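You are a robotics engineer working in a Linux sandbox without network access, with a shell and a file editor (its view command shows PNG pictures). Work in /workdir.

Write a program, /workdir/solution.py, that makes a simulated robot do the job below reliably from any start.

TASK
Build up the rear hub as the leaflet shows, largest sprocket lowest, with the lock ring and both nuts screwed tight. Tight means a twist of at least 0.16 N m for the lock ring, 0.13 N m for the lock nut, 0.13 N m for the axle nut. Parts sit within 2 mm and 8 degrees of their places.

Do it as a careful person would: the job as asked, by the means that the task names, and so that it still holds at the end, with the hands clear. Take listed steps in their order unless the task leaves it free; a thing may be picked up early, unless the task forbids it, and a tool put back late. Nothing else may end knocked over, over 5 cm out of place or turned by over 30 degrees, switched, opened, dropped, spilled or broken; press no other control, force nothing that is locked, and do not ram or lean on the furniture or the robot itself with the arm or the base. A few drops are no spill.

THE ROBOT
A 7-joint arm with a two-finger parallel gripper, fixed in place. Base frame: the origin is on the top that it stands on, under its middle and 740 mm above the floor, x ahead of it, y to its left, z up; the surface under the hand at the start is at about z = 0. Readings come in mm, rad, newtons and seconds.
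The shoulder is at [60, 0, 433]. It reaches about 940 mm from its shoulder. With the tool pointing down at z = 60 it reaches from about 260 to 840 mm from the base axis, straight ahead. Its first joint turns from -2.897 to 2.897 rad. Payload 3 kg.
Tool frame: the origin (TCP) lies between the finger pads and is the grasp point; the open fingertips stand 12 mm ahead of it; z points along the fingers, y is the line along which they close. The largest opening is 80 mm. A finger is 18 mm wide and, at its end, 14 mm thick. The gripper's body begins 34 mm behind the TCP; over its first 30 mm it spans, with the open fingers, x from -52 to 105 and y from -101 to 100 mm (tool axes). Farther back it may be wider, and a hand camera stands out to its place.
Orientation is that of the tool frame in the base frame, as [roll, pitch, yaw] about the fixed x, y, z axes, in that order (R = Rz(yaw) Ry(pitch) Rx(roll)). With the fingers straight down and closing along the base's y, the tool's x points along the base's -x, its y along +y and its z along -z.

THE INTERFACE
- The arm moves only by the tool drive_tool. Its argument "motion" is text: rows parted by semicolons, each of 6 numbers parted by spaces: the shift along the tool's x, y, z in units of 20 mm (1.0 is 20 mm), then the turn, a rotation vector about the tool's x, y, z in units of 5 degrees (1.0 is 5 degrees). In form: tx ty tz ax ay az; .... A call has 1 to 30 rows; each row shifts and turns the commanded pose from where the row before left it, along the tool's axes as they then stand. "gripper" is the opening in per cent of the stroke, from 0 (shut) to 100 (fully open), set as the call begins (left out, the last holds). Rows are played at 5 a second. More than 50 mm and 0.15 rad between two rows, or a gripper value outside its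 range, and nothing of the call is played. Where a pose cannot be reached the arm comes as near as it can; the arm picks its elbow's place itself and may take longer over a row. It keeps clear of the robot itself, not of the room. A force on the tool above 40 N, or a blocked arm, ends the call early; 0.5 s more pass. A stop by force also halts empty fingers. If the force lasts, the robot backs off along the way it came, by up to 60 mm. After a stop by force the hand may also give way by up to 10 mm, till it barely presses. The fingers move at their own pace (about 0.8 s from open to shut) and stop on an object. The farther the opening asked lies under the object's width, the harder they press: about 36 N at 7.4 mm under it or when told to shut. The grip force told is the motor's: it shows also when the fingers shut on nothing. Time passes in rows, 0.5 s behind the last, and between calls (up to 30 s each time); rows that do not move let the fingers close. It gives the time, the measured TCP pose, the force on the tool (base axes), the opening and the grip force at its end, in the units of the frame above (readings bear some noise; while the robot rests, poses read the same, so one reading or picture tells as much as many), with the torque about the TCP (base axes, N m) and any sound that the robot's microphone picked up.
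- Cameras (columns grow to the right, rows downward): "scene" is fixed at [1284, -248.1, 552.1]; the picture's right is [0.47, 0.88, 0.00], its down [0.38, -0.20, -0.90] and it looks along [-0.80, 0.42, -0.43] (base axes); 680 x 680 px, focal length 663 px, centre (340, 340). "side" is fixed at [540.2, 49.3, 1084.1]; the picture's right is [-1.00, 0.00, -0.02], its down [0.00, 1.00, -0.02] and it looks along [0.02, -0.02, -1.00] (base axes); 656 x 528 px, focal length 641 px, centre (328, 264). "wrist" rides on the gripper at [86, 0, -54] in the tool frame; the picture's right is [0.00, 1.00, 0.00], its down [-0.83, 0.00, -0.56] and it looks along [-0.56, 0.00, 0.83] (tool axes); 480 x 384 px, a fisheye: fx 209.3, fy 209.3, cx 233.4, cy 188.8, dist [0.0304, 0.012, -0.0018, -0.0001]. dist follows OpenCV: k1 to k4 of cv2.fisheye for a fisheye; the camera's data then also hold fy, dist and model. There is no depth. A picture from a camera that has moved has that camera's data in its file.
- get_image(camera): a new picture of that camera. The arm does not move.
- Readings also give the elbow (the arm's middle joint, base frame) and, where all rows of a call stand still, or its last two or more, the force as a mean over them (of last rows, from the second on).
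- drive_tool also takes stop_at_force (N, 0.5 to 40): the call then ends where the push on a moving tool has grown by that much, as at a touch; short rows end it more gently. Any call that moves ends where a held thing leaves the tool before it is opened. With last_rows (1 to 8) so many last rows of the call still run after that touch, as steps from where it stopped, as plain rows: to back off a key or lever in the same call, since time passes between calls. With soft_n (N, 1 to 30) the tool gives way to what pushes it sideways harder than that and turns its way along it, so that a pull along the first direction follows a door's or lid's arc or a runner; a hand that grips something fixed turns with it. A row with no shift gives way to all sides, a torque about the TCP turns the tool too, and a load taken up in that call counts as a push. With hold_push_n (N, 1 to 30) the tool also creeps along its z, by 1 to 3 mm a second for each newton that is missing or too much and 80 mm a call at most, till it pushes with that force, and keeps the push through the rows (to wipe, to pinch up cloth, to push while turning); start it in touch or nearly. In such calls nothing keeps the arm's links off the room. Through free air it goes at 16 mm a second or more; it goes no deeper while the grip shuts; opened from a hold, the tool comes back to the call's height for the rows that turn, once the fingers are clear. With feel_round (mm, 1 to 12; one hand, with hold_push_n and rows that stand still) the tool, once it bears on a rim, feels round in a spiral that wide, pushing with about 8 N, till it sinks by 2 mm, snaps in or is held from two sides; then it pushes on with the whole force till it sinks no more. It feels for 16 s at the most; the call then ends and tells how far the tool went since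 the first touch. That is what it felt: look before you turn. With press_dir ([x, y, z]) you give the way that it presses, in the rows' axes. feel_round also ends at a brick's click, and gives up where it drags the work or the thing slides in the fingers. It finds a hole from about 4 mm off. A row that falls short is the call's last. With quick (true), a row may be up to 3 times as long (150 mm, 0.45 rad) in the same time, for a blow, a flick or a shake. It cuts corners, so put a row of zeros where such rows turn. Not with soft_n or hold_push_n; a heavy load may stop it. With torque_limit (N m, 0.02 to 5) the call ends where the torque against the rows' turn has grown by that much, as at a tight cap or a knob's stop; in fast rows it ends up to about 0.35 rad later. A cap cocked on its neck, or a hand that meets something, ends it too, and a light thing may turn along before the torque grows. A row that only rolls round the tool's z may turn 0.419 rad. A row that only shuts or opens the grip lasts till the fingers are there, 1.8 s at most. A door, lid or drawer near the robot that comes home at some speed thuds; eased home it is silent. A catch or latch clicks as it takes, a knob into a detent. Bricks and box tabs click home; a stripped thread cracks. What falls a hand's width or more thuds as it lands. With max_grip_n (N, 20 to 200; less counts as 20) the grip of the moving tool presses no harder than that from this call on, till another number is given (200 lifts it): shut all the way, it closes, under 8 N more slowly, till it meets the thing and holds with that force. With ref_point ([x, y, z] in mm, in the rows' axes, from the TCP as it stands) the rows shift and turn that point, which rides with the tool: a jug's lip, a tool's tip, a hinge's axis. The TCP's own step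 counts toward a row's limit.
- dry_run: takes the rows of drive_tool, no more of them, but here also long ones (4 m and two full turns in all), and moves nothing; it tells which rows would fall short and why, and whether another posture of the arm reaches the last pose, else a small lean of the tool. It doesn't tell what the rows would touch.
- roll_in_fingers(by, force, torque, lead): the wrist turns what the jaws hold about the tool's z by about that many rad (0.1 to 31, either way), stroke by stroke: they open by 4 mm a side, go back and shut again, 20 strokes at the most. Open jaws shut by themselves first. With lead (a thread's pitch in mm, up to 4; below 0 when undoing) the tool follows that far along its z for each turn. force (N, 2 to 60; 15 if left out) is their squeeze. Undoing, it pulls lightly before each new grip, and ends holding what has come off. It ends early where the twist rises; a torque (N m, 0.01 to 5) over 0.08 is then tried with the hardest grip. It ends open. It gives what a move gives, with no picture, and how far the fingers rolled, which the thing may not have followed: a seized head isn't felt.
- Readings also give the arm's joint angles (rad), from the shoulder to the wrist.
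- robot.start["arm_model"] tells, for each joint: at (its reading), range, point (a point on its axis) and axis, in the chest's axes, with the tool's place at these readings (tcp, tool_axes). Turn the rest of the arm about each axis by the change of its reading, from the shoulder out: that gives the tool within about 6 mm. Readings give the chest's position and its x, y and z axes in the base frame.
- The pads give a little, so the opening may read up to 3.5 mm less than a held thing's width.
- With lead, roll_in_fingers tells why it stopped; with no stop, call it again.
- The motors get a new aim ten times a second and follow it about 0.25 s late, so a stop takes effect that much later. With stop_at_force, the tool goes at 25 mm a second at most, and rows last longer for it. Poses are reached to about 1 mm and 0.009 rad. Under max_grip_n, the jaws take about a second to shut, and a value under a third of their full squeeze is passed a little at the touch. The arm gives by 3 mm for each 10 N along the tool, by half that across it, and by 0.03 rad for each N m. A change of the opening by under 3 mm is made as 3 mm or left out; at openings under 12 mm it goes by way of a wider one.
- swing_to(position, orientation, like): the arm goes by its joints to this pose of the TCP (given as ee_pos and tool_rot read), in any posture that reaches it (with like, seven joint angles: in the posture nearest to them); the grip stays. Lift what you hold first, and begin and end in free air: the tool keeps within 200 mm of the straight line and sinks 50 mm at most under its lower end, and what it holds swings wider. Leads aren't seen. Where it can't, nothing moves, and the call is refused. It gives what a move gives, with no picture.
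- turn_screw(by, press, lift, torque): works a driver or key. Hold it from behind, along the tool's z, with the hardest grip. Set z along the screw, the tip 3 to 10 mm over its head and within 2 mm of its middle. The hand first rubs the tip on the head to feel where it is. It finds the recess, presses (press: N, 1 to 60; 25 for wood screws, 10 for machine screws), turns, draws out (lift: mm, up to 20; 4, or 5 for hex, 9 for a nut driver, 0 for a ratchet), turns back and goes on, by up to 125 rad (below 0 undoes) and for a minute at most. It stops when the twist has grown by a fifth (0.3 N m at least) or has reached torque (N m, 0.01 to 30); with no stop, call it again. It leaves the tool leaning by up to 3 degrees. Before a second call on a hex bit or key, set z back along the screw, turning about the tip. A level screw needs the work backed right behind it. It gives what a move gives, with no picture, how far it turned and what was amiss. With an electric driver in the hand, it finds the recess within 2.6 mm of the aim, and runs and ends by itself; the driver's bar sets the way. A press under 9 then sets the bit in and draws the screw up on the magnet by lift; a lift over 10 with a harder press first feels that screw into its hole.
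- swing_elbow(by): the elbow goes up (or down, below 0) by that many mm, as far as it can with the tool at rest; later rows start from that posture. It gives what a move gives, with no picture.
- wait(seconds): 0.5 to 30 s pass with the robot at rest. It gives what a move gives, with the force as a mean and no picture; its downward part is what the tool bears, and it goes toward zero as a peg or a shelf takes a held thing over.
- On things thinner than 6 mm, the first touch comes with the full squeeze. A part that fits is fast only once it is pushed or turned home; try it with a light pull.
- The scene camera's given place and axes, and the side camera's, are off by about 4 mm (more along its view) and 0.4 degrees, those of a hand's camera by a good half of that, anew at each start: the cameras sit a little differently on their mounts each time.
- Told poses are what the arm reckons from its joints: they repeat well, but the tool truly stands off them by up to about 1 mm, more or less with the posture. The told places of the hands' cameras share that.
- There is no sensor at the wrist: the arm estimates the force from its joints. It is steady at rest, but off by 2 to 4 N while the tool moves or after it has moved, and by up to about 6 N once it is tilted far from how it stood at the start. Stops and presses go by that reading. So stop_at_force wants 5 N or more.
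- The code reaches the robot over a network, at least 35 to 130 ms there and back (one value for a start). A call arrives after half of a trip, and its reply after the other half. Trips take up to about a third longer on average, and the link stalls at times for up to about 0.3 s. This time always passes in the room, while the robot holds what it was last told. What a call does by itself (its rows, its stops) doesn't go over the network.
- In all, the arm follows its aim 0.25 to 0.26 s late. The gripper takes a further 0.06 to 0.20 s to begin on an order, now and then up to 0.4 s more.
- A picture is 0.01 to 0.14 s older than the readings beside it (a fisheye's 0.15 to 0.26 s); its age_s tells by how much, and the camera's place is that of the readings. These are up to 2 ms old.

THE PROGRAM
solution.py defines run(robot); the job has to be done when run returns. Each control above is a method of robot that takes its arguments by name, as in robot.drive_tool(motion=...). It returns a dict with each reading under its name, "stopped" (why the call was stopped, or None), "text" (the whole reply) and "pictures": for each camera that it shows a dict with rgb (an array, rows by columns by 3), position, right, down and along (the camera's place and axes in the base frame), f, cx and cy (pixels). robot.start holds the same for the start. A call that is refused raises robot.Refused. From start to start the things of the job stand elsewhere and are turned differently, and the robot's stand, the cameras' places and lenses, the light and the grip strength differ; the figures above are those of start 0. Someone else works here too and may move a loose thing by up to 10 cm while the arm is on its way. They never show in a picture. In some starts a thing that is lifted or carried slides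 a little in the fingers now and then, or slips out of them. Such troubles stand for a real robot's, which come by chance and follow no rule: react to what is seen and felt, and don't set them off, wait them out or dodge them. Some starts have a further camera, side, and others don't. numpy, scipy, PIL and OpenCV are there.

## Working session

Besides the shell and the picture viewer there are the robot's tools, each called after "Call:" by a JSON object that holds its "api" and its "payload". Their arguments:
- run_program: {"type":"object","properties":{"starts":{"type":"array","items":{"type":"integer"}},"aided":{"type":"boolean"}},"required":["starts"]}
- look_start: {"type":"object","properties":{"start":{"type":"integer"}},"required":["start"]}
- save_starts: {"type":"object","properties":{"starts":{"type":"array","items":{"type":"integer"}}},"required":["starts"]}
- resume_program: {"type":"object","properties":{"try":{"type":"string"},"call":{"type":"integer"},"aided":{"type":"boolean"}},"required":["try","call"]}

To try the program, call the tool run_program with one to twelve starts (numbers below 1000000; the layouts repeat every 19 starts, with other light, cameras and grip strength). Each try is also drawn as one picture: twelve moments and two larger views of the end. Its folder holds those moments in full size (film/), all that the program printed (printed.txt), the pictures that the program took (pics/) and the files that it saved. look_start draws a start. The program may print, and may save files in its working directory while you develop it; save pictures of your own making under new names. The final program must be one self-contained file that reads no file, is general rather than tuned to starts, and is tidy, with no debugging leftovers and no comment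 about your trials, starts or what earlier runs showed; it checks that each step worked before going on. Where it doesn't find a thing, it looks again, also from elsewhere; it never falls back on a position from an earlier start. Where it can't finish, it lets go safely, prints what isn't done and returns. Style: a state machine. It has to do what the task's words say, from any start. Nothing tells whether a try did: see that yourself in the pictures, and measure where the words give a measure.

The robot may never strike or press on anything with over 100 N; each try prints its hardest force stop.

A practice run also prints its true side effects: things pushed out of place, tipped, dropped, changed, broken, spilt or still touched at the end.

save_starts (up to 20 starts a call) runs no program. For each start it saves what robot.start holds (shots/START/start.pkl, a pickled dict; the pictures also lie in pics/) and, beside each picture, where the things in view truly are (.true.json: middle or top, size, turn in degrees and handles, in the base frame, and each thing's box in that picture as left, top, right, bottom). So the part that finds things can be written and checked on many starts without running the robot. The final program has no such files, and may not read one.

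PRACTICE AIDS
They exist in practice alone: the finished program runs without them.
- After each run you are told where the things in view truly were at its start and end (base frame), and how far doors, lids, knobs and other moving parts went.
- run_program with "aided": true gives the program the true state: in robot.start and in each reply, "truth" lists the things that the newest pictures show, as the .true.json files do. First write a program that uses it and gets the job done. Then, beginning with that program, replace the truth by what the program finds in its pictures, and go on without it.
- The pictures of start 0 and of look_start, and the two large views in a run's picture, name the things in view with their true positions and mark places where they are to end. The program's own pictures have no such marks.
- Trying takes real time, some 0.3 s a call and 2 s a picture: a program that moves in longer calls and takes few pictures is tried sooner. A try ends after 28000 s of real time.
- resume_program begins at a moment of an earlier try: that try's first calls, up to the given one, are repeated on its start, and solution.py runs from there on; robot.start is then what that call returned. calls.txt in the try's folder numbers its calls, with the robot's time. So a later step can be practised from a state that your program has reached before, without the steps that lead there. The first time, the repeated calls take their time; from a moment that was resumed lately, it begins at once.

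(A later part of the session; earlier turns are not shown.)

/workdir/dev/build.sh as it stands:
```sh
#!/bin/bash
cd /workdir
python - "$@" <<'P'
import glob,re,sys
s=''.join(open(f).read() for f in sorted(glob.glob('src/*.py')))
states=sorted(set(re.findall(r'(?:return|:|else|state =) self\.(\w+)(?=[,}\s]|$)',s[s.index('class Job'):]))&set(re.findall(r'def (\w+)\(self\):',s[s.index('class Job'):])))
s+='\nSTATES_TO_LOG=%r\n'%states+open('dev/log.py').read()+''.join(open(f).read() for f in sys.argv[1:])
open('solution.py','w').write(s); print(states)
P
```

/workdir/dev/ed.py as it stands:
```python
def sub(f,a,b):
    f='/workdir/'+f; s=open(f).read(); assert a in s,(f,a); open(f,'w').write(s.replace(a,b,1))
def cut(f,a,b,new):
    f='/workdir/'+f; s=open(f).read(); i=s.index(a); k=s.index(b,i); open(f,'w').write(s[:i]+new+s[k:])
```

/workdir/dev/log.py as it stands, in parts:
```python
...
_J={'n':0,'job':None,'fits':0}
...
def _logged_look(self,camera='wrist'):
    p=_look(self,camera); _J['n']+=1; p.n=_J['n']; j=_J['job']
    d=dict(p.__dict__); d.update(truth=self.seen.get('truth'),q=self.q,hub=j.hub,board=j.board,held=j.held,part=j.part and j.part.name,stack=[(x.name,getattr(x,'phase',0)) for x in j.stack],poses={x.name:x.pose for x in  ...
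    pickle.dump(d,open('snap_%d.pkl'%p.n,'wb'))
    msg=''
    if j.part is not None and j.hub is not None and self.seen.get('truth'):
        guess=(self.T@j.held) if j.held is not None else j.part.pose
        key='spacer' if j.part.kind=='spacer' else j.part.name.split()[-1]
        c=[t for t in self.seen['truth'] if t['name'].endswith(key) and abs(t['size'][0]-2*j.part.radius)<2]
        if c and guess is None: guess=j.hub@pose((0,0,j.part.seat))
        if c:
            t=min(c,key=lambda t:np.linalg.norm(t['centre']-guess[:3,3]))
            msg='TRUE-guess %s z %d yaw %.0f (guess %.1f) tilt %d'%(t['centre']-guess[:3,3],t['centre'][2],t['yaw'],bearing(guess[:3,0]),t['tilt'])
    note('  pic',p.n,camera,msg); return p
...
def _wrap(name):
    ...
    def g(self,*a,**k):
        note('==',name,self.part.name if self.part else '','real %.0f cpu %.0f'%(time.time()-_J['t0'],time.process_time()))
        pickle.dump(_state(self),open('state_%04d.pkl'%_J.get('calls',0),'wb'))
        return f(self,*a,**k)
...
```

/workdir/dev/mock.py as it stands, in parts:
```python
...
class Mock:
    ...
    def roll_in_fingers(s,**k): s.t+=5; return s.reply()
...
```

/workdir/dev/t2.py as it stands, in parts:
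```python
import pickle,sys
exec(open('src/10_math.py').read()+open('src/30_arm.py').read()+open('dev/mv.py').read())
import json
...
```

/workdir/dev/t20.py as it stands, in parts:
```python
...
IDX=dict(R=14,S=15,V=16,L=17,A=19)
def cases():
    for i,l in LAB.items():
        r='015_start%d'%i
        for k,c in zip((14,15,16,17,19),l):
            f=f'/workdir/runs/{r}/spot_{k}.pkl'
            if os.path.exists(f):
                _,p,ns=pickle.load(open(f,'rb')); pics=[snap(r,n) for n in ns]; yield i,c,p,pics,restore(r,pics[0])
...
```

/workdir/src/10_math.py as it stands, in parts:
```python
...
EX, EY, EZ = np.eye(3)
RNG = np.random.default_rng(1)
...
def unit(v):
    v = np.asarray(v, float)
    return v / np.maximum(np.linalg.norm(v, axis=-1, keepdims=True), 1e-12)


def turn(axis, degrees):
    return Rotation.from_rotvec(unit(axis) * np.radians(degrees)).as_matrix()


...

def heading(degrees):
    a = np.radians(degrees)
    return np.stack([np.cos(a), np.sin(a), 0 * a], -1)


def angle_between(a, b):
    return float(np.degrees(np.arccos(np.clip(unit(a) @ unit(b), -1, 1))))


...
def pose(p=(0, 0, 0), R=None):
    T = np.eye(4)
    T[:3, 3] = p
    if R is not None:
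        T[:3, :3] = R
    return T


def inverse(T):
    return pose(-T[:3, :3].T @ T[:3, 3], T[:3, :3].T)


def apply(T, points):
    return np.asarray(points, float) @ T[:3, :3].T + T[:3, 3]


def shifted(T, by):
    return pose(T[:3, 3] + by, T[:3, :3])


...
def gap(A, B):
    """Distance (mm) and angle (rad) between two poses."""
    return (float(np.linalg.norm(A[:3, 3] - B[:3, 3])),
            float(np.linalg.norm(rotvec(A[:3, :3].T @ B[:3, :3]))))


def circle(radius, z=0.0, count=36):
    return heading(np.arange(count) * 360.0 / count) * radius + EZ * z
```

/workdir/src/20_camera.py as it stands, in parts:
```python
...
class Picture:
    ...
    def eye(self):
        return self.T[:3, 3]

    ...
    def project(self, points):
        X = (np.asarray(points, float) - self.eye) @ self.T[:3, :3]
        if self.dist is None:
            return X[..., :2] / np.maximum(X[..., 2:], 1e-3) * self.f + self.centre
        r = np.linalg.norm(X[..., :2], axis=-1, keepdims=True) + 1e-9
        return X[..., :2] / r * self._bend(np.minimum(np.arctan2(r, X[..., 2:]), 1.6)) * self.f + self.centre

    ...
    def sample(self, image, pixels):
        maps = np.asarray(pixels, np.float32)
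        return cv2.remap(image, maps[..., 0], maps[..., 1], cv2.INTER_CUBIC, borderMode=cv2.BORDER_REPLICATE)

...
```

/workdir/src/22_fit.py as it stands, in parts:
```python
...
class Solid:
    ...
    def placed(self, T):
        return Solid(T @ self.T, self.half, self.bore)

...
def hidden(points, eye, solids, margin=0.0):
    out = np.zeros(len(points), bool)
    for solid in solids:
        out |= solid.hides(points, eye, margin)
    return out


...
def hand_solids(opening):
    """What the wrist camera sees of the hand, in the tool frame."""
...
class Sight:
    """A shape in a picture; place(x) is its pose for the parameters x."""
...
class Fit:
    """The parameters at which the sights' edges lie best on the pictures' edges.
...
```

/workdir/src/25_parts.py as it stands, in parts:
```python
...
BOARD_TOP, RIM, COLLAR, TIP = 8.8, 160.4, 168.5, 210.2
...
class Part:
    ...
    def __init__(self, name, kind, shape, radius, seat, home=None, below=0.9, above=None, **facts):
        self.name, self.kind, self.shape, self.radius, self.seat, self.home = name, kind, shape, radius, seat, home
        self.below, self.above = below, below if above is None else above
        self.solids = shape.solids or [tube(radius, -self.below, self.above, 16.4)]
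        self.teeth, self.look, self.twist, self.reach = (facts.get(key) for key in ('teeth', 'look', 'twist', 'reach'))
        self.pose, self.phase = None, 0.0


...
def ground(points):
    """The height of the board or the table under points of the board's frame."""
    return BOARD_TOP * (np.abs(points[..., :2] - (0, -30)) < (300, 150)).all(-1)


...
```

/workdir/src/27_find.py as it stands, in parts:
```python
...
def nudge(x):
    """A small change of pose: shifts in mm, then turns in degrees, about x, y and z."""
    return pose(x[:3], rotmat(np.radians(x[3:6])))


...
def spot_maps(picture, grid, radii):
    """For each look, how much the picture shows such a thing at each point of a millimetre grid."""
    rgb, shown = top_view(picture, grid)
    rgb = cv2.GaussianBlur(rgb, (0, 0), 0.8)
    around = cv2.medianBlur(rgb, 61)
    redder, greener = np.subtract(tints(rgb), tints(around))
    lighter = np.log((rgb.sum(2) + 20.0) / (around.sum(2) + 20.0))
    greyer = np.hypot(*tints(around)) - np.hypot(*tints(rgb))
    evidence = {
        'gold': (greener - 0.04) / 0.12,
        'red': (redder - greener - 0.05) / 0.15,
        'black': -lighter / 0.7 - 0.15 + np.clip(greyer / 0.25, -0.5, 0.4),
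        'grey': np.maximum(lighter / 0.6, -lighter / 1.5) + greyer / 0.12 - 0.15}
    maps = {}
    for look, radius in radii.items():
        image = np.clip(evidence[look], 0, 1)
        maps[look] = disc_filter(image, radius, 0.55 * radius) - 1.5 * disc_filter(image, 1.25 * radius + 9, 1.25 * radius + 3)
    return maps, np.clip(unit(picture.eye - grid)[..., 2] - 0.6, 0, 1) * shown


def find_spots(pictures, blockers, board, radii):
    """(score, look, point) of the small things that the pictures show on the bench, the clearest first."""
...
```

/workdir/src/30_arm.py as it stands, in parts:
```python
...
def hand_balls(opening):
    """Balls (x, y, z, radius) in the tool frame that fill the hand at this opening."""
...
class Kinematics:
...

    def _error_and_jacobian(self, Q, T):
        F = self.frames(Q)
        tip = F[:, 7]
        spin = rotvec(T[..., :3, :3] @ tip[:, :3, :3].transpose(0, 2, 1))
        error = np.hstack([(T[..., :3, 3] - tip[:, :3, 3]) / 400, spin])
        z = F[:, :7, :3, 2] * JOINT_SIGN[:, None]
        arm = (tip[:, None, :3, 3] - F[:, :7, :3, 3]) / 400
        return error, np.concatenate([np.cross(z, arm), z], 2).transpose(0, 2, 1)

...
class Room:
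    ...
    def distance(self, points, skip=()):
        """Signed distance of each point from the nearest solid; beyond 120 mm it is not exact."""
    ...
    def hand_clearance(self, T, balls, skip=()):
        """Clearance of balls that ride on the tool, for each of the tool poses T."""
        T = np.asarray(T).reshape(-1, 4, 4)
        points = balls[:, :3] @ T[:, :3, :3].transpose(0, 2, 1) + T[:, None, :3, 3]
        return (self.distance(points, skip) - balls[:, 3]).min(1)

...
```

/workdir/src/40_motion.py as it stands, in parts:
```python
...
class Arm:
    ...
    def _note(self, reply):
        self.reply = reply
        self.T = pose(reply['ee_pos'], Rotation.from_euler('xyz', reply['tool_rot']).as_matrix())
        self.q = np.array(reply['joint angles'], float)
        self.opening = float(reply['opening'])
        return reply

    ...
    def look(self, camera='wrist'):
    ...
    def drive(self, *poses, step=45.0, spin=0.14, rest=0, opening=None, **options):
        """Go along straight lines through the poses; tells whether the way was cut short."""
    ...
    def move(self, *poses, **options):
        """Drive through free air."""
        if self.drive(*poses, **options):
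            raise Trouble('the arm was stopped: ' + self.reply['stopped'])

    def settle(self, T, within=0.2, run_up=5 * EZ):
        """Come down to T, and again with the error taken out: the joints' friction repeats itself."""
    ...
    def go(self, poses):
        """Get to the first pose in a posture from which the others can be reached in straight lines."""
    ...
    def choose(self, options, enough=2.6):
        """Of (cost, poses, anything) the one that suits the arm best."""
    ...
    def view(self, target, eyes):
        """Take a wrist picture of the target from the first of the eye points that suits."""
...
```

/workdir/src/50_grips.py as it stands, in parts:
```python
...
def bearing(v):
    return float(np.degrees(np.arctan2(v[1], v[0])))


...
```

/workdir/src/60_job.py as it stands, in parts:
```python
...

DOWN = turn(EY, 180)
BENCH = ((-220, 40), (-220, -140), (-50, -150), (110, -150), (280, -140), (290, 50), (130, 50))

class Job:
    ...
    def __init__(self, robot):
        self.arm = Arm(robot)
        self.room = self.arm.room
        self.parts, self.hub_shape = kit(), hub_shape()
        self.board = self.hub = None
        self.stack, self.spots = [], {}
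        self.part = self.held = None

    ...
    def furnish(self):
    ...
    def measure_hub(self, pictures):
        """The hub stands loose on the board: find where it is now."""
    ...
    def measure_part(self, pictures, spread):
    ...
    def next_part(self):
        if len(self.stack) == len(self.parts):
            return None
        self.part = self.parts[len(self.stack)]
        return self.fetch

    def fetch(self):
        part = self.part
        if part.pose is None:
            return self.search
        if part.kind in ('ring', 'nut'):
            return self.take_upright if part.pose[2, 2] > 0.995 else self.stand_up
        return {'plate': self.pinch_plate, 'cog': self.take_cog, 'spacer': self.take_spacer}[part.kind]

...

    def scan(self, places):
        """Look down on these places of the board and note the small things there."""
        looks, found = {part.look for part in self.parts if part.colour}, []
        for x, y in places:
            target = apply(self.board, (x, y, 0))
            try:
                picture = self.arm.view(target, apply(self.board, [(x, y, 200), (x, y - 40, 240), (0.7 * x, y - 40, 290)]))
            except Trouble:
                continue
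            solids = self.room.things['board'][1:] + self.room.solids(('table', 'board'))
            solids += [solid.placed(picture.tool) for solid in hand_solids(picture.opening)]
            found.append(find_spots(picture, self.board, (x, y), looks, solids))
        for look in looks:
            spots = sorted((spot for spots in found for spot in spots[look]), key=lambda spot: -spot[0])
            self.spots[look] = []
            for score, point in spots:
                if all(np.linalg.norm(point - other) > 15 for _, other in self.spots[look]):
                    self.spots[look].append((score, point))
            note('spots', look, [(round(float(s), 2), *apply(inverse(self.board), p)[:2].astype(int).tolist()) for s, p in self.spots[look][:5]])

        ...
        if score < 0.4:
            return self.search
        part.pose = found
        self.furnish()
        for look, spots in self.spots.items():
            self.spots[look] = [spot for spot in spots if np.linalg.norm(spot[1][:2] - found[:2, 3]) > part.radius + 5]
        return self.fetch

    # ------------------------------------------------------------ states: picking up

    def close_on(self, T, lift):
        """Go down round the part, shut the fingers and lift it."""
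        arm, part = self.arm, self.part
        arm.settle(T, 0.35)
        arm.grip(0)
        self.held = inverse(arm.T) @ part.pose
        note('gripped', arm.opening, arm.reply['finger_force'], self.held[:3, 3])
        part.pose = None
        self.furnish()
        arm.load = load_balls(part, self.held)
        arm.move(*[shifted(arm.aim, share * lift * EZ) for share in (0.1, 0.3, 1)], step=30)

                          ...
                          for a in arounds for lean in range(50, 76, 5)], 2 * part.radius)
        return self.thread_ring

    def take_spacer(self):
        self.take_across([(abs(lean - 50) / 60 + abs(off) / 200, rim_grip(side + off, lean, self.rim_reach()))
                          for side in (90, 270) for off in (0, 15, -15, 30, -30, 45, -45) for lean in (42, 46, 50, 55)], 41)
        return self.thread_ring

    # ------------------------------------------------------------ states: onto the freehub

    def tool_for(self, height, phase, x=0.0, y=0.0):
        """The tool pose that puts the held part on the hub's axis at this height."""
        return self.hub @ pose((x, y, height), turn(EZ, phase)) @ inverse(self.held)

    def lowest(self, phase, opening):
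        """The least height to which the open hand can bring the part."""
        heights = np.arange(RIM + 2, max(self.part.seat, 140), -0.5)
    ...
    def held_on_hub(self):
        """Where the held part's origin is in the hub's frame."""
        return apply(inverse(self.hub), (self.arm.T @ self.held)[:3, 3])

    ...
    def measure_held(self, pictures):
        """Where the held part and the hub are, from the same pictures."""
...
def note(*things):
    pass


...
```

```bash
cd /workdir && python - <<'E'
exec(open('dev/ed.py').read())
sub('src/27_find.py',"'gold': (greener - 0.04) / 0.12,","'gold': np.maximum((greener - 0.04) / 0.12, (lighter - 0.2) / 0.25),")
open('src/50_grips.py','a').write('''

def upright_grips(part):
    """The fingers point down a small part's axis, on a nut's flats."""
    return [pose((0, 0, 12 - part.reach), turn(EZ, yaw) @ DOWN) for yaw in range(0, 360, 60 if part.kind == 'nut' else 15)]


def slanted_grips(part):
    """Grips across a small part as it lies, with the hand leaning this way and that."""
    R = part.pose[:3, :3]
    arounds = np.arange(30, 360, 60) if part.kind == 'nut' else np.arange(0, 360, 20)
    if abs(R[2, 2]) < 0.995:
        level = bearing(R[2, :2]) + np.array([90, 270])
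        arounds = np.r_[level, arounds[np.abs(heading(arounds) @ R[2]) < 0.2]]
    grips = []
    for y, lean, aside in itertools.product(heading(arounds), range(-48, 49, 8), (0, -4, 4)):
        z = turn(y, lean) @ unit(np.cross(y, np.cross(y, R[2])))
        frame = np.column_stack([np.cross(y, z), y, z])
        grips.append(pose(frame @ (aside, 0, -12), frame))
    return grips


def pad_overlap(part, grip):
    """How many millimetres of a small part's side lie between the pads."""
    half = min(part.below, part.above)
    x, _, z = apply(inverse(grip), np.linspace(-half, half, 21)[:, None] * EZ).T
    return 2 * half * np.mean((np.abs(x) < 7.5) & (z < 11.5) & (z > -4))


def standing_poses(part, grip, balls):
    """(cost, tool pose, part pose)s that set a gripped part on its base, over the origin of a flat top."""
    out = []
    flips = [np.eye(3)] + [turn(grip[:3, 1], 180)] * (part.below == part.above)
    for flip, tip in itertools.product(flips, (0, -10, 10, -20, 20, -30, 30)):
        P = pose(R=turn(grip[:3, 1], tip) @ flip)
        hand = (apply(P @ grip, balls[:, :3])[:, 2] - balls[:, 3]).min()
        low = apply(P, part.shape.sharp[::3, 0])[:, 2].min()
        height = max(0.3 - low, 1.0 - hand)
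        out.append(((height + low) / 3 + abs(tip) / 25, shifted(P @ grip, height * EZ)))
    return min(out, key=lambda option: option[0])
''')
sub('src/60_job.py',"DOWN = turn(EY, 180)\n","")
sub('src/10_math.py',"def heading(degrees):","DOWN = np.diag([-1.0, 1.0, -1.0])\n\n\ndef heading(degrees):")
sub('src/60_job.py',"self.stack, self.spots = [], {}","self.stack, self.spots, self.scans = [], [], 0")
sub('src/60_job.py',"return self.take_upright if part.pose[2, 2] > 0.995 else self.stand_up","return self.take_upright")
cut('src/60_job.py',"    def scan(self, places):","    # ------------------------------------------------------------ states: picking up",'''    def scan(self):
        """Look down on the bench and note where small things lie."""
        pictures, blockers = [], []
        self.scans += 1
        for x, y in BENCH + RNG.uniform(-45, 45, (len(BENCH), 2)) * (self.scans > 1):
            eyes = apply(self.board, [(x, y, 200), (x, y - 40, 240), (0.7 * x, y - 40, 290)])
            try:
                picture = self.arm.view(apply(self.board, (x, y, 0)), eyes)
            except Trouble:
                continue
            pictures.append(picture)
            blockers.append(self.room.things['board'][1:] + self.room.solids(('table', 'board'))
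                            + [solid.placed(picture.tool) for solid in hand_solids(picture.opening)])
        self.spots = find_spots(pictures, blockers, self.board, {'gold': 20, 'black': 14, 'grey': 9})
        self.tried = 0
        note('spots', [(round(float(s), 2), look, *apply(inverse(self.board), p)[:2].astype(int).tolist()) for s, look, p in self.spots[:12]])
        return self.search

    def close_ups(self, point):
        """Pictures of a point on the bench from two sides."""
        arm, options = self.arm, []
        balls, solids = arm.balls(), self.room.solids(('table', self.part.name))
        outward = np.cross(EZ, point - arm.kin.shoulder)
        for height, lean in itertools.product((48, 80, 130), (0, 18, 35)):
            hovers = np.array([pose(point, turn(outward, -lean) @ turn(EZ, yaw) @ DOWN) @ pose((0, 0, -height))
                               for yaw in range(0, 360, 20)])
            free = self.room.hand_clearance(hovers, balls) > 8
            blind = [hidden(point + circle(6, 4, 6), (T @ arm.mount)[:3, 3], solids).mean() for T in hovers]
            for first, span in itertools.product(range(0, 18, 2), (-6, 6, -4, 4, -2, 2)):
                way = (first + np.arange(0, span + np.sign(span), np.sign(span))) % 18
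                if free[way].all() and arm.kin.in_range(hovers[first]):
                    cost = height / 100 + lean / 50 + (6 - abs(span)) / 8 + blind[way[0]] + blind[way[-1]]
                    options.append((cost + 0.1 * gap(hovers[first], arm.T)[1], list(hovers[way[[0, -1]]])))
        return self.look_twice(arm.choose(options, 2.3)[1])

    def look_twice(self, poses):
        self.arm.go(poses)
        first = self.arm.look()
        self.arm.move(poses[1], spin=0.41, rest=1)
        return [first, self.arm.look()]

    def resting(self, part, point, R):
        """The pose in which the part, turned so, rests on the board or the table at this point."""
        edges = apply(inverse(self.board), point * (1, 1, 0) + part.shape.sharp[:, 0] @ R.T)
        return pose((*point[:2], (ground(edges) - edges[:, 2]).max() - 0.3), R)

    def recognise(self, part, point, pictures):
        """(score, pose) of the part, if it were the thing at this point."""
        blockers = [self.blockers(picture, part.name) for picture in pictures]

        def fit_from(T, spread, **options):
            sights = [Sight(picture, part.shape, lambda x: T @ nudge(x), solids) for picture, solids in zip(pictures, blockers)]
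            fit = Fit(sights, spread, most=250, **options)
            return fit.score, T @ nudge(fit.x), fit

        def best(results, count=1):
            return sorted(results, key=lambda result: -result[0])[:count]

        spins, spin = ([turn(EZ, a) for a in (0, 20, 40)], 8) if part.kind == 'nut' else ([np.eye(3)], 0.01)
        leans = [turn(self.board[:3, :3] @ heading(a), tilt) for a in range(0, 360, 45) for tilt in (20, 45, 90)]
        others = best((fit_from(self.resting(part, point, R @ S), (3, 3, 2.5, 8, 8, 1.5 * spin), search=500, rounds=1)
                       for R in leans for S in spins[::2]), 4)
        other, = best(fit_from(T, (1, 1, 1, 4, 4, spin), search=500) for _, T, _ in others)
        flat, = best(fit_from(self.resting(part, p, S), (3, 3, 0.7, 0.01, 0.01, spin)) for S in spins for p in (point, other[1][:3, 3]))
        note(part.name, 'flat', flat[2], apply(inverse(self.board), flat[1][:3, 3]))
        note('   other', other[2], apply(inverse(self.board), other[1][:3, 3]), 'tilt', angle_between(other[1][:3, 2], EZ))
        score, T, _ = flat if other[0] < flat[0] + 0.03 else other
        return score, T @ pose(R=turn(EX, 180 * (T[2, 2] < 0 and part.below == part.above)))

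    def identify(self, point):
        """Look closely at a spot; tells whether one of the missing parts lies there."""
        pictures = self.close_ups(point)
        loose = {part.name: part for part in self.parts if part.home is None}
        found = [(*self.recognise(loose[name], point, pictures), loose[name]) for name in ('lock ring', 'dust seal', 'axle sleeve', 'axle nut')]
        score, T, part = max(found, key=lambda result: result[0])
        if score < 0.42:
            return False
        if part.kind == 'nut':
            shade = side_shade(pictures, T)
            note('shade', shade)
            part = loose['lock nut' if shade < 0.52 else 'axle nut']
        note('FOUND', part.name, score)
        if part not in self.stack:
            part.pose = T
            self.furnish()
        return True

    def search(self):
        """Find the loose parts: each clear spot of the last scan is looked at closely."""
        missing = [part for part in self.parts if part.pose is None]
        known = [part for part in self.parts if part.pose is not None]
        self.spots = [spot for spot in self.spots
                      if all(np.linalg.norm((spot[2] - part.pose[:3, 3])[:2]) > part.radius + 7 for part in known)]
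        if self.part.pose is not None and not (missing and self.spots and self.spots[0][0] > 0.5):
            return self.fetch
        if not self.spots or self.tried >= 2 + self.scans:
            return self.scan
        point = self.spots[0][2]
        self.spots = [spot for spot in self.spots if np.linalg.norm(spot[2] - point) > 12]
        try:
            self.tried += not self.identify(point)
        except Trouble:
            self.tried += 1
        return self.search

''')
open('src/27_find.py','a').write('''

def side_shade(pictures, T):
    """How light a nut's flats look beside the ground round it."""
    shades = []
    for picture in pictures:
        side = apply(T, circle(8.4, 0, 48))
        facing = np.argsort(((side - T[:3, 3]) * (side - picture.eye)).sum(1))[:16]
        flats, around = (np.median(picture.sample(picture.rgb, picture.project(points)[None]).mean(2))
                         for points in (side[facing], T[:3, 3] + circle(22, -3, 48)))
        shades.append(flats / max(around, 1))
    return float(np.mean(shades))
''')
sub('src/30_arm.py',"    def _error_and_jacobian",'''    def in_range(self, T):
        """A quick test that the wrist is not too far from the shoulder."""
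        return np.linalg.norm(T[:3, 3] - 207 * T[:3, 2] - self.shoulder) < 790

    def _error_and_jacobian''')
sub('src/60_job.py',"    # ------------------------------------------------------------ states: onto the freehub",'''    def small_opening(self):
        return 2 * self.part.radius + (10 if self.part.kind == 'nut' else 8)

    def take_small(self, grips):
        """Look at a small part from two sides and take it with the best of the (cost, grip)s."""
        arm, part = self.arm, self.part
        balls, options = hand_balls(self.small_opening()), []
        for cost, grip in sorted(grips, key=lambda option: option[0])[:40]:
            T = part.pose @ grip
            hover = T @ pose((0, 0, -40))
            clear = self.room.hand_clearance([T @ pose((0, 0, -back)) for back in (4, 12, 22, 40)], balls, (part.name,)).min()
            for roll in (100, -100, 50, -50) if clear > 1 else ():
                rolled = [hover @ pose(R=turn(EZ, roll * share)) for share in (1, 0.7, 0.35)]
                if self.room.hand_clearance(rolled, balls).min() > 6:
                    options.append((cost + 0.2 * max(0, 3 - clear) + 20 / abs(roll) + 0.1 * gap(rolled[0], arm.T)[1],
                                    [rolled[0], hover, T, shifted(T, 60 * EZ)], grip))
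        _, poses, grip = arm.choose(options)
        arm.grip(self.small_opening())
        tilt = 0.01 if part.pose[2, 2] > 0.995 else 3
        self.measure_part(self.look_twice(poses), (1.5, 1.5, 0.7 + tilt / 3, tilt, tilt, 5 if part.kind == 'nut' else 0.01))
        T = part.pose @ grip
        arm.move(T @ pose((0, 0, -25)))
        self.close_on(T, 60, -7 * T[:3, 2])

    def take_upright(self):
        part = self.part
        balls = hand_balls(self.small_opening())
        grips = [(0, grip) for grip in upright_grips(part)
                 if self.arm.kin.in_range(part.pose @ grip) and self.room.hand_clearance(part.pose @ grip, balls, (part.name,))[0] > 0.5]
        if part.pose[2, 2] < 0.995 or not grips:
            return self.take_slanted
        self.take_small(grips)
        return self.onto_axle

    def take_slanted(self):
        """Take a small part that lies tilted, on its side or far out, to stand it on the board."""
        part = self.part
        balls, grips = hand_balls(self.small_opening()), []
        reaches = np.arange(-1, 8.0)
        for shallow in slanted_grips(part):
            if not self.arm.kin.in_range(part.pose @ shallow):
                continue
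            deeper = np.array([shallow @ pose((0, 0, reach)) for reach in reaches])
            free = np.cumprod(self.room.hand_clearance(part.pose @ deeper, balls, (part.name,)) > 1.0).astype(bool)
            options = [(max(0, 1 - pad_overlap(part, grip) / 5) * 4 + abs(inverse(grip)[0, 3]) / 12
                        + standing_poses(part, grip, balls)[0], grip) for grip in deeper[free][::-2] if pad_overlap(part, grip) > 2]
            grips += [min(options, key=lambda option: option[0])] if options else []
        self.take_small(grips)
        return self.stand_up

    def stand_up(self):
        """Set the held part down on its base at a free place of the board."""
        arm, part = self.arm, self.part
        _, tool = standing_poses(part, inverse(self.held), arm.balls()[:-len(arm.load)])
        options = []
        for (x, y), yaw in itertools.product(STAGES, range(0, 360, 30)):
            T = self.board @ pose((x, y, BOARD_TOP), turn(EZ, yaw)) @ tool
            room = self.room.distance(apply(self.board, (x, y, 16)), ('table', 'board'))
            if room > 35 and self.room.hand_clearance(shifted(T, 5 * EZ), hand_balls(self.small_opening()))[0] > 5:
                options.append((0.1 * gap(T, arm.T)[1] + max(0, 60 - room) / 30, [shifted(T, 40 * EZ), T]))
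        above, T = arm.choose(options)[1]
        arm.go([above, T])
        arm.move(shifted(T, 4 * EZ), rest=1)
        stopped = arm.drive(shifted(T, -0.5 * EZ), step=1, stop_at_force=5)
        note('set down', stopped, arm.T[:3, 3] - T[:3, 3])
        point = (arm.T @ self.held)[:3, 3]
        arm.grip(self.small_opening() + 4)
        self.let_go()
        arm.move(shifted(arm.aim, 35 * EZ))
        score, part.pose = self.recognise(part, point, self.close_ups(point))
        self.furnish()
        return self.fetch

    def let_go(self):
        self.held, self.arm.load, self.arm.level = None, np.zeros((0, 4)), False

    # ------------------------------------------------------------ states: onto the axle

    def onto_axle(self):
        arm, part = self.arm, self.part
        above, options = TIP + part.below + 5, []
        for phase, roll in itertools.product(range(0, 360, 30), (-90, 90)):
            poses = [self.tool_for(above, phase + roll), self.tool_for(above, phase), self.tool_for(part.seat, phase)]
            options.append((0.1 * gap(poses[0], arm.T)[1], poses, phase))
        _, poses, part.phase = arm.choose(options)
        pictures = self.look_twice(poses)
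        self.measure_hub(pictures)
        self.measure_held(pictures)
        return self.try_axle

    def try_axle(self):
        arm, part = self.arm, self.part
        entry = (RIM if part.name == 'lock ring' else TIP) + part.below
        arm.settle(self.tool_for(entry + 2.5, part.phase))
        arm.look()
        stopped = arm.drive(shifted(arm.aim, (part.seat - 1 - entry - 2.5) * EZ), step=1.5, stop_at_force=6)
        note('pushed', stopped, self.held_on_hub(), 'entry', entry, 'seat', part.seat, arm.reply['force'], arm.opening)
        arm.look()
        if part.twist:
            for i in range(8):
                reply = arm._note(arm.robot.roll_in_fingers(by=8 if i < 2 else 25, force=15, torque=1.4 * part.twist, lead=1.0 if part.name == 'lock ring' else 1.25))
                arm.aim = arm.T
                note('rolled', reply['text'].replace('\\n', ' | ')[:700], self.held_on_hub(), sorted(reply))
                arm.look()
                if 'twist' in reply['text'] and i > 0 or arm.T[2, 3] < 176:
                    break
        arm.grip(self.small_opening())
        self.let_go()
        arm.move(self.hub @ pose((0, 0, TIP + 22), self.hub[:3, :3].T @ arm.aim[:3, :3]), rest=1)
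        arm.look()
        self.stack.append(part)
        self.furnish()
        return self.next_part

    # ------------------------------------------------------------ states: onto the freehub''')
sub('src/60_job.py',"def close_on(self, T, lift):","def close_on(self, T, lift, run_up=5 * EZ):")
sub('src/60_job.py',"arm.settle(T, 0.35)","arm.settle(T, 0.35, run_up)")
sub('src/60_job.py',"BENCH = ((-220, 40), (-220, -140), (-50, -150), (110, -150), (280, -140), (290, 50), (130, 50))","BENCH = np.array([(-220, 40), (-220, -140), (-50, -150), (110, -150), (280, -140), (310, 50), (140, 50)])\nSTAGES = ((-20, -140), (50, -140), (120, -140), (130, -80), (190, -70), (250, -80), (255, -145))")
sub('src/60_job.py',"        self.part = self.parts[len(self.stack)]\n","        self.part = [part for part in self.parts if part not in self.stack and not part.skip][0]\n")
sub('src/25_parts.py',"        self.pose, self.phase = None, 0.0","        self.pose, self.phase, self.skip = None, 0.0, False")
sub('src/60_job.py',"if len(self.stack) == len(self.parts):","if self.parts[-1] in self.stack:")
sub('src/60_job.py',"self.stack, self.spots, self.scans = [], [], 0","self.stack, self.spots, self.scans, self.tried = [], [], 0, 0")
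sub('dev/log.py',"        note('==',name,","        if j_limit(self): raise RuntimeError('limit')\n        note('==',name,")
open('dev/log.py','a').write("def j_limit(j): return j.scans>_J.get('scans',3) or j.arm.reply['t']>_J.get('tmax',2500)\n")
sub('dev/log.py',"abs(t['size'][0]-2*j.part.radius)<2]","abs(t['size'][0]-2*j.part.radius)<3]")
E
cat > dev/x3.py <<'E'
_old_kit=kit
def kit():
    parts=_old_kit()
    for p in parts[:14]: p.skip=True
    return parts
E
dev/build.sh dev/x3.py; python - <<'E'
import sys; sys.path.insert(0,'/workdir/dev')
exec(open('/workdir/dev/t20.py').read().rsplit("if __name__",1)[0])
import time
# dry test of the grip planners on the recorded parts
for i,c,p,pics,j in cases():
    if (i,c) not in ((21,'S'),(24,'R'),(26,'L'),(27,'V'),(27,'R'),(32,'V'),(20,'A'),(22,'L')): continue
    part=j.part=j.parts[IDX[c]]; s,part.pose=j.recognise(part,p,pics); j.furnish(); t=time.time()
    def ts(grips):
        g=sorted(grips,key=lambda o:o[0]); 
        for cst,gr in g[:2]:
            T=part.pose@gr; print('   cost %.2f lean %.0f ov %.1f'%(cst,angle_between(T[:3,2],-EZ),pad_overlap(part,gr)),inverse(gr)[:3,3],'stand %.2f'%standing_poses(part,gr,hand_balls(26))[0])
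        print('   n',len(g))
    j.take_small=ts; print(i,c,'tilt %.0f'%angle_between(part.pose[:3,2],EZ),'shade %.2f'%side_shade(pics,part.pose))
    n=j.take_upright()
    if n==j.take_slanted: n()
    print('   %.1fs'%(time.time()-t))
E
```

```text
['calibrate', 'check_seat', 'fetch', 'next_part', 'onto_axle', 'pinch_plate', 'press_down', 'scan', 'search', 'stand_up', 'survey', 'take_cog', 'take_slanted', 'take_spacer', 'take_upright', 'thread_plate', 'thread_ring', 'try_axle']
20 A tilt 0 shade 0.96
   cost 0.78 lean 8 ov 4.6 [ 4. -0. 11.] stand 0.10
   cost 0.78 lean 0 ov 4.6 [ 4. -0. 11.] stand 0.10
   n 3
   1.3s
21 S tilt 23 shade 0.53
   cost 0.99 lean 8 ov 4.8 [-4.  0.  9.] stand 0.50
   cost 0.99 lean 8 ov 4.8 [4. 0. 9.] stand 0.50
   n 33
   1.2s
22 L tilt 0 shade 0.19
   cost 0.00 lean 0 ov 5.3 [ 0.  0. 10.] stand 0.10
   cost 0.00 lean 0 ov 5.3 [ 0.  0. 10.] stand 0.10
   n 2
   0.0s
24 R tilt 25 shade 0.73
   cost 0.10 lean 32 ov 5.6 [-0. -0.  9.] stand 0.10
   cost 0.10 lean 24 ov 6.2 [ 0. -0.  6.] stand 0.10
   n 221
   2.3s
26 L tilt 38 shade 0.44
   cost 0.10 lean 40 ov 5.3 [-0.  0. 10.] stand 0.10
   cost 0.43 lean 24 ov 5.3 [ 4. -0. 10.] stand 0.10
   n 31
   0.6s
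27 R tilt 8 shade 0.54
   cost 0.10 lean 24 ov 6.2 [ 0. -0.  7.] stand 0.10
   cost 0.10 lean 16 ov 6.2 [-0.  0.  6.] stand 0.10
   n 252
   6.3s
27 V tilt 90 shade 1.90
   cost 0.83 lean 24 ov 8.9 [-4. -0. 10.] stand 0.50
   cost 0.90 lean 48 ov 6.3 [ 0.  0. 11.] stand 0.90
   n 34
   1.4s
32 V tilt 89 shade 1.76
   cost 0.83 lean 24 ov 6.8 [ 0. -0. 11.] stand 0.83
   cost 0.83 lean 24 ov 8.9 [-4. -0. 10.] stand 0.50
   n 100
   1.5s
```

```bash
cd /workdir && sed -i 's/(z < 11.5) \& (z > -4)/(z < 11) \& (z > -4)/' src/50_grips.py && dev/build.sh dev/x3.py >/dev/null
```

```text
(no output)
```

Call:
{"api": "run_program", "payload": {"starts": [37,24,32,21], "aided": true}}

```text
start 37: the program ran to its end; ended at 356 s after 164 calls; force stops 0; side effects: none; picture: runs/016_start37/film.png
truly, at the start (base frame, mm): spoke guard middle [345.0, 170.0, 71.0], turned 0.0 degrees; twenty-eight tooth sprocket middle [315.0, 120.0, 67.0], turned 0.0 degrees; sprocket spacer middle [630.0, 153.0, 27.0], turned 0.0 degrees; twenty-four tooth sprocket middle [380.0, 73.0, 59.0], turned 0.0 degrees; sprocket spacer middle [705.0, 153.0, 27.0], turned 0.0 degrees; twenty-one tooth sprocket middle [295.0, 33.0, 53.0], turned 0.0 degrees; sprocket spacer middle [780.0, 153.0, 27.0], turned 0.0 degrees; eighteen tooth sprocket middle [390.0, -3.0, 47.0], turned 0.0 degrees; sprocket spacer middle [630.0, 78.0, 27.0], turned 0.0 degrees; sixteen tooth sprocket middle [295.0, -35.0, 43.0], turned 0.0 degrees; sprocket spacer middle [705.0, 78.0, 27.0], turned 0.0 degrees; fourteen tooth sprocket middle [390.0, -70.0, 39.0], turned 0.0 degrees; sprocket spacer middle [780.0, 78.0, 27.0], turned 0.0 degrees; twelve tooth sprocket middle [305.0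, -85.0, 35.0], turned 0.0 degrees; dust seal middle [524.0, -91.0, 13.0], turned -106.0 degrees; axle sleeve middle [809.0, 114.0, 15.0], turned -22.0 degrees
truly, at the end (base frame, mm): spoke guard middle [345.0, 170.0, 71.0], turned 0.0 degrees; twenty-eight tooth sprocket middle [315.0, 120.0, 67.0], turned 0.0 degrees; sprocket spacer middle [630.0, 153.0, 27.0], turned 0.0 degrees; twenty-four tooth sprocket middle [380.0, 73.0, 59.0], turned 0.0 degrees; sprocket spacer middle [705.0, 153.0, 27.0], turned 0.0 degrees; twenty-one tooth sprocket middle [295.0, 33.0, 53.0], turned 0.0 degrees; sprocket spacer middle [780.0, 153.0, 27.0], turned 0.0 degrees; eighteen tooth sprocket middle [390.0, -3.0, 47.0], turned 0.0 degrees; sprocket spacer middle [630.0, 78.0, 27.0], turned 0.0 degrees; sixteen tooth sprocket middle [295.0, -35.0, 43.0], turned 0.0 degrees; sprocket spacer middle [705.0, 78.0, 27.0], turned 0.0 degrees; fourteen tooth sprocket middle [390.0, -70.0, 39.0], turned 0.0 degrees; sprocket spacer middle [780.0, 78.0, 27.0], turned 0.0 degrees; twelve tooth sprocket middle [305.0, -85.0, 35.0], turned 0.0 degrees; dust seal middle [520.0, 75.0, 173.0], turned -30.0 degrees; axle sleeve middle [520.0, 74.0, 182.0], turned 68.0 degrees
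<run_path>.Trouble: out of reach
stack 3 real 453

start 24: the program ran to its end; ended at 406 s after 187 calls; force stops 0; side effects: none; picture: runs/016_start24/film.png
truly, at the start (base frame, mm): spoke guard middle [343.0, -654.0, 71.0], turned 135.0 degrees; twenty-eight tooth sprocket middle [400.0, -640.0, 67.0], turned 135.0 degrees; sprocket spacer middle [154.0, -440.0, 27.0], turned 135.0 degrees; twenty-four tooth sprocket middle [387.0, -561.0, 59.0], turned 135.0 degrees; sprocket spacer middle [101.0, -387.0, 27.0], turned 135.0 degrees; twenty-one tooth sprocket middle [475.0, -592.0, 53.0], turned 135.0 degrees; sprocket spacer middle [48.0, -334.0, 27.0], turned 135.0 degrees; eighteen tooth sprocket middle [434.0, -500.0, 47.0], turned 135.0 degrees; sprocket spacer middle [207.0, -387.0, 27.0], turned 135.0 degrees; sixteen tooth sprocket middle [523.0, -544.0, 43.0], turned 135.0 degrees; sprocket spacer middle [154.0, -334.0, 27.0], turned 135.0 degrees; fourteen tooth sprocket middle [481.0, -452.0, 39.0], turned 135.0 degrees; sprocket spacer middle [101.0, -281.0, 27.0], turned 135.0 degrees; twelve tooth sprocket middle [552.0, -502.0, 35.0], turned 135.0 degrees; dust seal middle [209.0, -279.0, 13.0], turned 135.0 degrees; axle sleeve middle [429.0, -336.0, 6.0], turned -129.0 degrees
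truly, at the end (base frame, mm): spoke guard middle [343.0, -654.0, 71.0], turned 135.0 degrees; twenty-eight tooth sprocket middle [400.0, -640.0, 67.0], turned 135.0 degrees; sprocket spacer middle [154.0, -440.0, 27.0], turned 135.0 degrees; twenty-four tooth sprocket middle [387.0, -561.0, 59.0], turned 135.0 degrees; sprocket spacer middle [101.0, -387.0, 27.0], turned 135.0 degrees; twenty-one tooth sprocket middle [475.0, -592.0, 53.0], turned 135.0 degrees; sprocket spacer middle [47.0, -334.0, 27.0], turned 135.0 degrees; eighteen tooth sprocket middle [434.0, -500.0, 47.0], turned 135.0 degrees; sprocket spacer middle [207.0, -387.0, 27.0], turned 135.0 degrees; sixteen tooth sprocket middle [523.0, -544.0, 43.0], turned 135.0 degrees; sprocket spacer middle [154.0, -334.0, 27.0], turned 135.0 degrees; fourteen tooth sprocket middle [481.0, -452.0, 39.0], turned 135.0 degrees; sprocket spacer middle [100.0, -281.0, 27.0], turned 135.0 degrees; twelve tooth sprocket middle [552.0, -502.0, 35.0], turned 135.0 degrees; dust seal middle [355.0, -402.0, 13.0], turned -115.0 degrees; axle sleeve middle [284.0, -461.0, 212.0], turned 157.0 degrees
<run_path>.Trouble: out of reach
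stack 3 real 510

start 32: the program ran to its end; ended at 830 s after 263 calls; force stops 0; side effects: none; picture: runs/016_start32/film.png
truly, at the start (base frame, mm): spoke guard middle [343.0, -654.0, 71.0], turned 135.0 degrees; twenty-eight tooth sprocket middle [399.0, -640.0, 67.0], turned 135.0 degrees; sprocket spacer middle [153.0, -441.0, 27.0], turned 135.0 degrees; twenty-four tooth sprocket middle [387.0, -561.0, 59.0], turned 135.0 degrees; sprocket spacer middle [100.0, -387.0, 27.0], turned 135.0 degrees; twenty-one tooth sprocket middle [475.0, -593.0, 53.0], turned 135.0 degrees; sprocket spacer middle [47.0, -334.0, 27.0], turned 135.0 degrees; eighteen tooth sprocket middle [433.0, -500.0, 47.0], turned 135.0 degrees; sprocket spacer middle [206.0, -387.0, 27.0], turned 135.0 degrees; sixteen tooth sprocket middle [523.0, -544.0, 43.0], turned 135.0 degrees; sprocket spacer middle [153.0, -334.0, 27.0], turned 135.0 degrees; fourteen tooth sprocket middle [481.0, -453.0, 39.0], turned 135.0 degrees; sprocket spacer middle [100.0, -281.0, 27.0], turned 135.0 degrees; twelve tooth sprocket middle [552.0, -502.0, 35.0], turned 135.0 degrees; dust seal middle [393.0, -321.0, 13.0], turned 82.0 degrees; axle sleeve middle [374.0, -275.0, 8.0], turned 133.0 degrees
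truly, at the end (base frame, mm): spoke guard middle [343.0, -654.0, 71.0], turned 135.0 degrees; twenty-eight tooth sprocket middle [399.0, -640.0, 67.0], turned 135.0 degrees; sprocket spacer middle [153.0, -440.0, 27.0], turned 135.0 degrees; twenty-four tooth sprocket middle [387.0, -561.0, 59.0], turned 135.0 degrees; sprocket spacer middle [100.0, -387.0, 27.0], turned 135.0 degrees; twenty-one tooth sprocket middle [475.0, -592.0, 53.0], turned 135.0 degrees; sprocket spacer middle [47.0, -334.0, 27.0], turned 135.0 degrees; eighteen tooth sprocket middle [433.0, -500.0, 47.0], turned 135.0 degrees; sprocket spacer middle [206.0, -387.0, 27.0], turned 135.0 degrees; sixteen tooth sprocket middle [523.0, -544.0, 43.0], turned 135.0 degrees; sprocket spacer middle [153.0, -334.0, 27.0], turned 135.0 degrees; fourteen tooth sprocket middle [481.0, -452.0, 39.0], turned 135.0 degrees; sprocket spacer middle [100.0, -281.0, 27.0], turned 135.0 degrees; twelve tooth sprocket middle [551.0, -502.0, 35.0], turned 135.0 degrees; dust seal middle [287.0, -462.0, 173.0], turned 4.0 degrees; axle sleeve middle [285.0, -462.0, 182.0], turned -112.0 degrees
stack 6 real 1402

start 21: the program ran to its end; ended at 460 s after 242 calls; force stops 0; side effects: none; picture: runs/016_start21/film.png
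truly, at the start (base frame, mm): spoke guard middle [345.0, 170.0, 71.0], turned 0.0 degrees; twenty-eight tooth sprocket middle [315.0, 120.0, 67.0], turned 0.0 degrees; sprocket spacer middle [630.0, 153.0, 27.0], turned 0.0 degrees; twenty-four tooth sprocket middle [380.0, 73.0, 59.0], turned 0.0 degrees; sprocket spacer middle [705.0, 153.0, 27.0], turned 0.0 degrees; twenty-one tooth sprocket middle [295.0, 33.0, 53.0], turned 0.0 degrees; sprocket spacer middle [780.0, 153.0, 27.0], turned 0.0 degrees; eighteen tooth sprocket middle [390.0, -3.0, 47.0], turned 0.0 degrees; sprocket spacer middle [630.0, 78.0, 27.0], turned 0.0 degrees; sixteen tooth sprocket middle [295.0, -35.0, 43.0], turned 0.0 degrees; sprocket spacer middle [705.0, 78.0, 27.0], turned 0.0 degrees; fourteen tooth sprocket middle [390.0, -70.0, 39.0], turned 0.0 degrees; sprocket spacer middle [780.0, 78.0, 27.0], turned 0.0 degrees; twelve tooth sprocket middle [305.0, -85.0, 35.0], turned 0.0 degrees; dust seal middle [750.0, -115.0, 9.0], turned 169.0 degrees; axle sleeve middle [748.0, 95.0, 15.0], turned -16.0 degrees
truly, at the end (base frame, mm): spoke guard middle [345.0, 170.0, 71.0], turned 0.0 degrees; twenty-eight tooth sprocket middle [315.0, 120.0, 67.0], turned 0.0 degrees; sprocket spacer middle [630.0, 153.0, 27.0], turned 0.0 degrees; twenty-four tooth sprocket middle [380.0, 73.0, 59.0], turned 0.0 degrees; sprocket spacer middle [705.0, 153.0, 27.0], turned 0.0 degrees; twenty-one tooth sprocket middle [295.0, 33.0, 53.0], turned 0.0 degrees; sprocket spacer middle [780.0, 153.0, 27.0], turned 0.0 degrees; eighteen tooth sprocket middle [390.0, -3.0, 47.0], turned 0.0 degrees; sprocket spacer middle [630.0, 78.0, 27.0], turned 0.0 degrees; sixteen tooth sprocket middle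 [295.0, -35.0, 43.0], turned 0.0 degrees; sprocket spacer middle [705.0, 78.0, 27.0], turned 0.0 degrees; fourteen tooth sprocket middle [390.0, -70.0, 39.0], turned 0.0 degrees; sprocket spacer middle [780.0, 78.0, 27.0], turned 0.0 degrees; twelve tooth sprocket middle [305.0, -85.0, 35.0], turned 0.0 degrees; dust seal middle [520.0, 74.0, 173.0], turned -142.0 degrees; axle sleeve middle [521.0, 74.0, 182.0], turned -101.0 degrees
<run_path>.Trouble: out of reach
stack 5 real 569
```

```bash
cd /workdir; grep -v "flat x\|other x\|settle\|pic \|== search\|next_part\|== fetch" runs/016_start32/log.txt | sed 's/  */ /g; s/\[ /[/g; s/err\[[^]]*\] //; s/ real .*//' | awk '/rolled/{n++; if(n>1){sub(/\| t:.*ee_pos/,"ee"); sub(/\| tool_rot.*force:/,"F"); sub(/\| opening.*\] \[/," ["); sub(/\[.chest.*/,"")}} {print}' | grep -v "roll_in_fingers" | cut -c1-520 | sed -n '8,60p'
```

```text
 61.3 c41 FOUND axle nut 0.79 
 81.2 c45 FOUND lock ring 0.80 
 98.4 c49 FOUND dust seal 0.58 
 113.9 c53 FOUND axle sleeve 0.62 
 113.9 c53 == take_upright lock ring
 131.1 c58 lock ring x[-0.15 -0. -0.06 -0. -0. 0. ] score 0.78 sup 327 #35
 135.0 c61 gripped 39.00 45.00 [-0.23 0.12 10.5 ] 
 136.4 c62 == onto_axle lock ring
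 144.8 c69 hub x[0.08 0.27 -0.19 -0.4 ] score 0.62 sup 700 #36
 144.8 c69 held x[-1.23 0.62 0.19 0.16 0.31 0. ] score 0.67 sup 368 #37
 144.8 c69 == try_axle lock ring
 147.1 c72 drive_tool stopped in row 4: the force on the tool changed by as much as was asked; the commanded pose now lies on the row's line, as far along as the tool got [] 
 148.5 c72 pushed True [-0.48 -0.09 168.47] entry 168.90 seat 163.80 [0.4, -0.6, -2.3] 39.00 
 179.7 c74 rolled t: 179.7 | ee_pos: [286.5, -463.4, 177.4] | tool_rot: [-3.141, 0.011, -0.412] | force: [0.9, -0.4, 0.3] | mean force: [0.92, -0.3, 0.27] | wrist_torque: [-0.11, 0.09, -0.15] | opening: 60.5 | finger_force: 0.0 | joint angles: [-0.195, 0.59, -0.857, 2.278, 0.798, 0.62, 1.892] | elbow: [264.0, -103.9, 665.9] | chest position: [-0.0, 0.1, 432.9] | chest axes: [[1.0, 0.0, 0.0], [0.0, 1.0, 0.0], [0.0, 0.0, 1.0]] | fingers rolled: 7.994 | strokes: 4 [-1.43 1.14 167.27] ['chest axes', 'chest position', '
 221.4 c76 rolled t: 221.4 | ee_pos: [286.4, -463.4, 176.7] F 0.0 | joint angles: [-0.461, 0.463, -0.6, 2.307, 0.51, 0.511, 0.661] | elbow: [219.8, -131.9, 685.1] | chest position: [-0.0, 0.1, 432.9] | chest axes: [[1.0, 0.0, 0.0], [0.0, 1.0, 0.0], [0.0, 0.0, 1.0]] | fingers rolled: 7.994 | strokes: 4 [-0.62 -0.16 166.56] 
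 248.4 c78 rolled t: 248.4 | ee_pos: [285.9, -463.1, 176.8] F 0.1 | joint angles: [-0.742, 0.398, -0.342, 2.327, 0.265, 0.463, -0.538] | elbow: [183.9, -150.9, 694.2] | chest position: [-0.0, 0.1, 432.9] | chest axes: [[1.0, 0.0, 0.0], [0.0, 1.0, 0.0], [0.0, 0.0, 1.0]] | fingers rolled: 2.409 | strokes: 3 | stopped: the twist at the wrist rose to the torque asked for [1.44 0.38 166.69] 
 251.0 c82 == take_upright dust seal
 260.9 c91 dust seal x[-0.15 0.04 0.5 0. -0. 0. ] score 0.57 sup 159 #38
 266.3 c95 gripped 20.20 44.90 [-0.15 0.06 10.74] 
 267.7 c96 == onto_axle dust seal
 275.0 c103 hub x[0.17 -0.17 0.13 0.01] score 0.63 sup 564 #39
 275.0 c103 held x[0.43 0.53 -0.46 -1.24 -1.67 0. ] score 0.32 sup 82 #40
 275.0 c103 == try_axle dust seal
 281.4 c109 drive_tool stopped in row 6: the force on the tool changed by as much as was asked; the commanded pose now lies on the row's line, as far along as the tool got [] 
 283.4 c109 pushed True [-0.85 1. 210.67] entry 212.60 seat 170.90 [-0.6, 0.8, -1.3] 25.10 
 285.9 c113 == take_upright axle sleeve
 285.9 c113 == take_slanted axle sleeve
 297.6 c121 axle sleeve x[0.16 0.07 -0.35 -2.23 -1.64 -0. ] score 0.56 sup 115 #41
 305.8 c127 gripped 15.70 45.10 [0.33 0.11 11.56] 
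 307.1 c128 == stand_up axle sleeve
 313.4 c131 set down False [0.03 0.16 0.48] 
 324.6 c140 == take_upright axle sleeve
 332.9 c145 axle sleeve x[-0.28 0.11 -0.21 -0. -0. -0. ] score 0.77 sup 121 #44
 336.6 c148 gripped 15.90 44.90 [0.17 -0.29 9.57] 
 338.0 c149 == onto_axle axle sleeve
 343.7 c154 hub x[0.07 0.22 -0.33 0.71] score 0.64 sup 548 #45
 343.7 c154 held x[-1.33 -1.55 -0.21 0.08 0.01 0. ] score 0.62 sup 107 #46
 343.7 c154 == try_axle axle sleeve
 353.0 c158 pushed False [-0.9 0.53 181.65] entry 215.70 seat 182.00 [3.3, -0.8, 1.1] 15.90 
 367.4 c171 shade 0.16 
 367.4 c171 FOUND lock nut 0.65 
 367.4 c171 == take_upright lock nut
 387.5 c176 lock nut x[0.24 0.26 -0.11 0. -0. 1.12] score 0.72 sup 173 #55
 391.4 c179 gripped 16.30 45.10 [0.1 0.17 9.66] 
 392.8 c180 == onto_axle lock nut
 397.7 c184 hub x[-0.09 -0.11 0.28 -0.2 ] score 0.63 sup 513 #56
 397.7 c184 held x[-0.02 -1.23 -0.29 0.63 -0.16 -0. ] score 0.46 sup 84 #57
 397.7 c184 == try_axle lock nut
 402.7 c189 drive_tool stopped in row 16: the force on the tool changed by as much as was asked; the commanded pose now lies on the row's line, as far along as the tool got [] 
 406.6 c189 pushed True [0.01 -0.03 196.98] entry 214.20 seat 191.50 [-0.8, 1.2, 0.1] 16.30 
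 435.7 c191 rolled t: 435.7 | ee_pos: [286.1, -463.2, 205.6] F 0.0 | joint angles: [-0.258, 0.45, -0.817, 2.314, 0.63, 0.597, -0.099] | elbow: [227.0, -106.1, 693.0] | chest position: [-0.0, 0.1, 432.9] | chest axes: [[1.0, 0.0, 0.0], [0.0, 1.0, 0.0], [0.0, 0.0, 1.0]] | fingers rolled: 7.994 | strokes: 4 [-1.39 0.88 195.38] 
 465.0 c193 rolled t: 465.0 | ee_pos: [287.0, -462.3, 204.8] F 0.0 | joint angles: [-0.148, 0.513, -0.92, 2.306, 0.75, 0.637, 1.545] | elbow: [247.0, -94.1, 683.9] | chest position: [-0.0, 0.1, 432.9] | chest axes: [[1.0, 0.0, 0.0], [0.0, 1.0, 0.0], [0.0, 0.0, 1.0]] | fingers rolled: 7.994 | strokes: 4 [-0. 0.82 194.55] 
 535.4 c195 rolled t: 535.4 | ee_pos: [286.4, -463.4, 201.2] F 0.0 | joint angles: [-0.209, 0.487, -0.857, 2.313, 0.712, 0.595, 1.93] | elbow: [238.0, -102.0, 687.0] | chest position: [-0.0, 0.1, 432.9] | chest axes: [[1.0, 0.0, 0.0], [0.0, 1.0, 0.0], [0.0, 0.0, 1.0]] | fingers rolled: 19.199 | strokes: 7 [-0. 1.91 190.95] 
```

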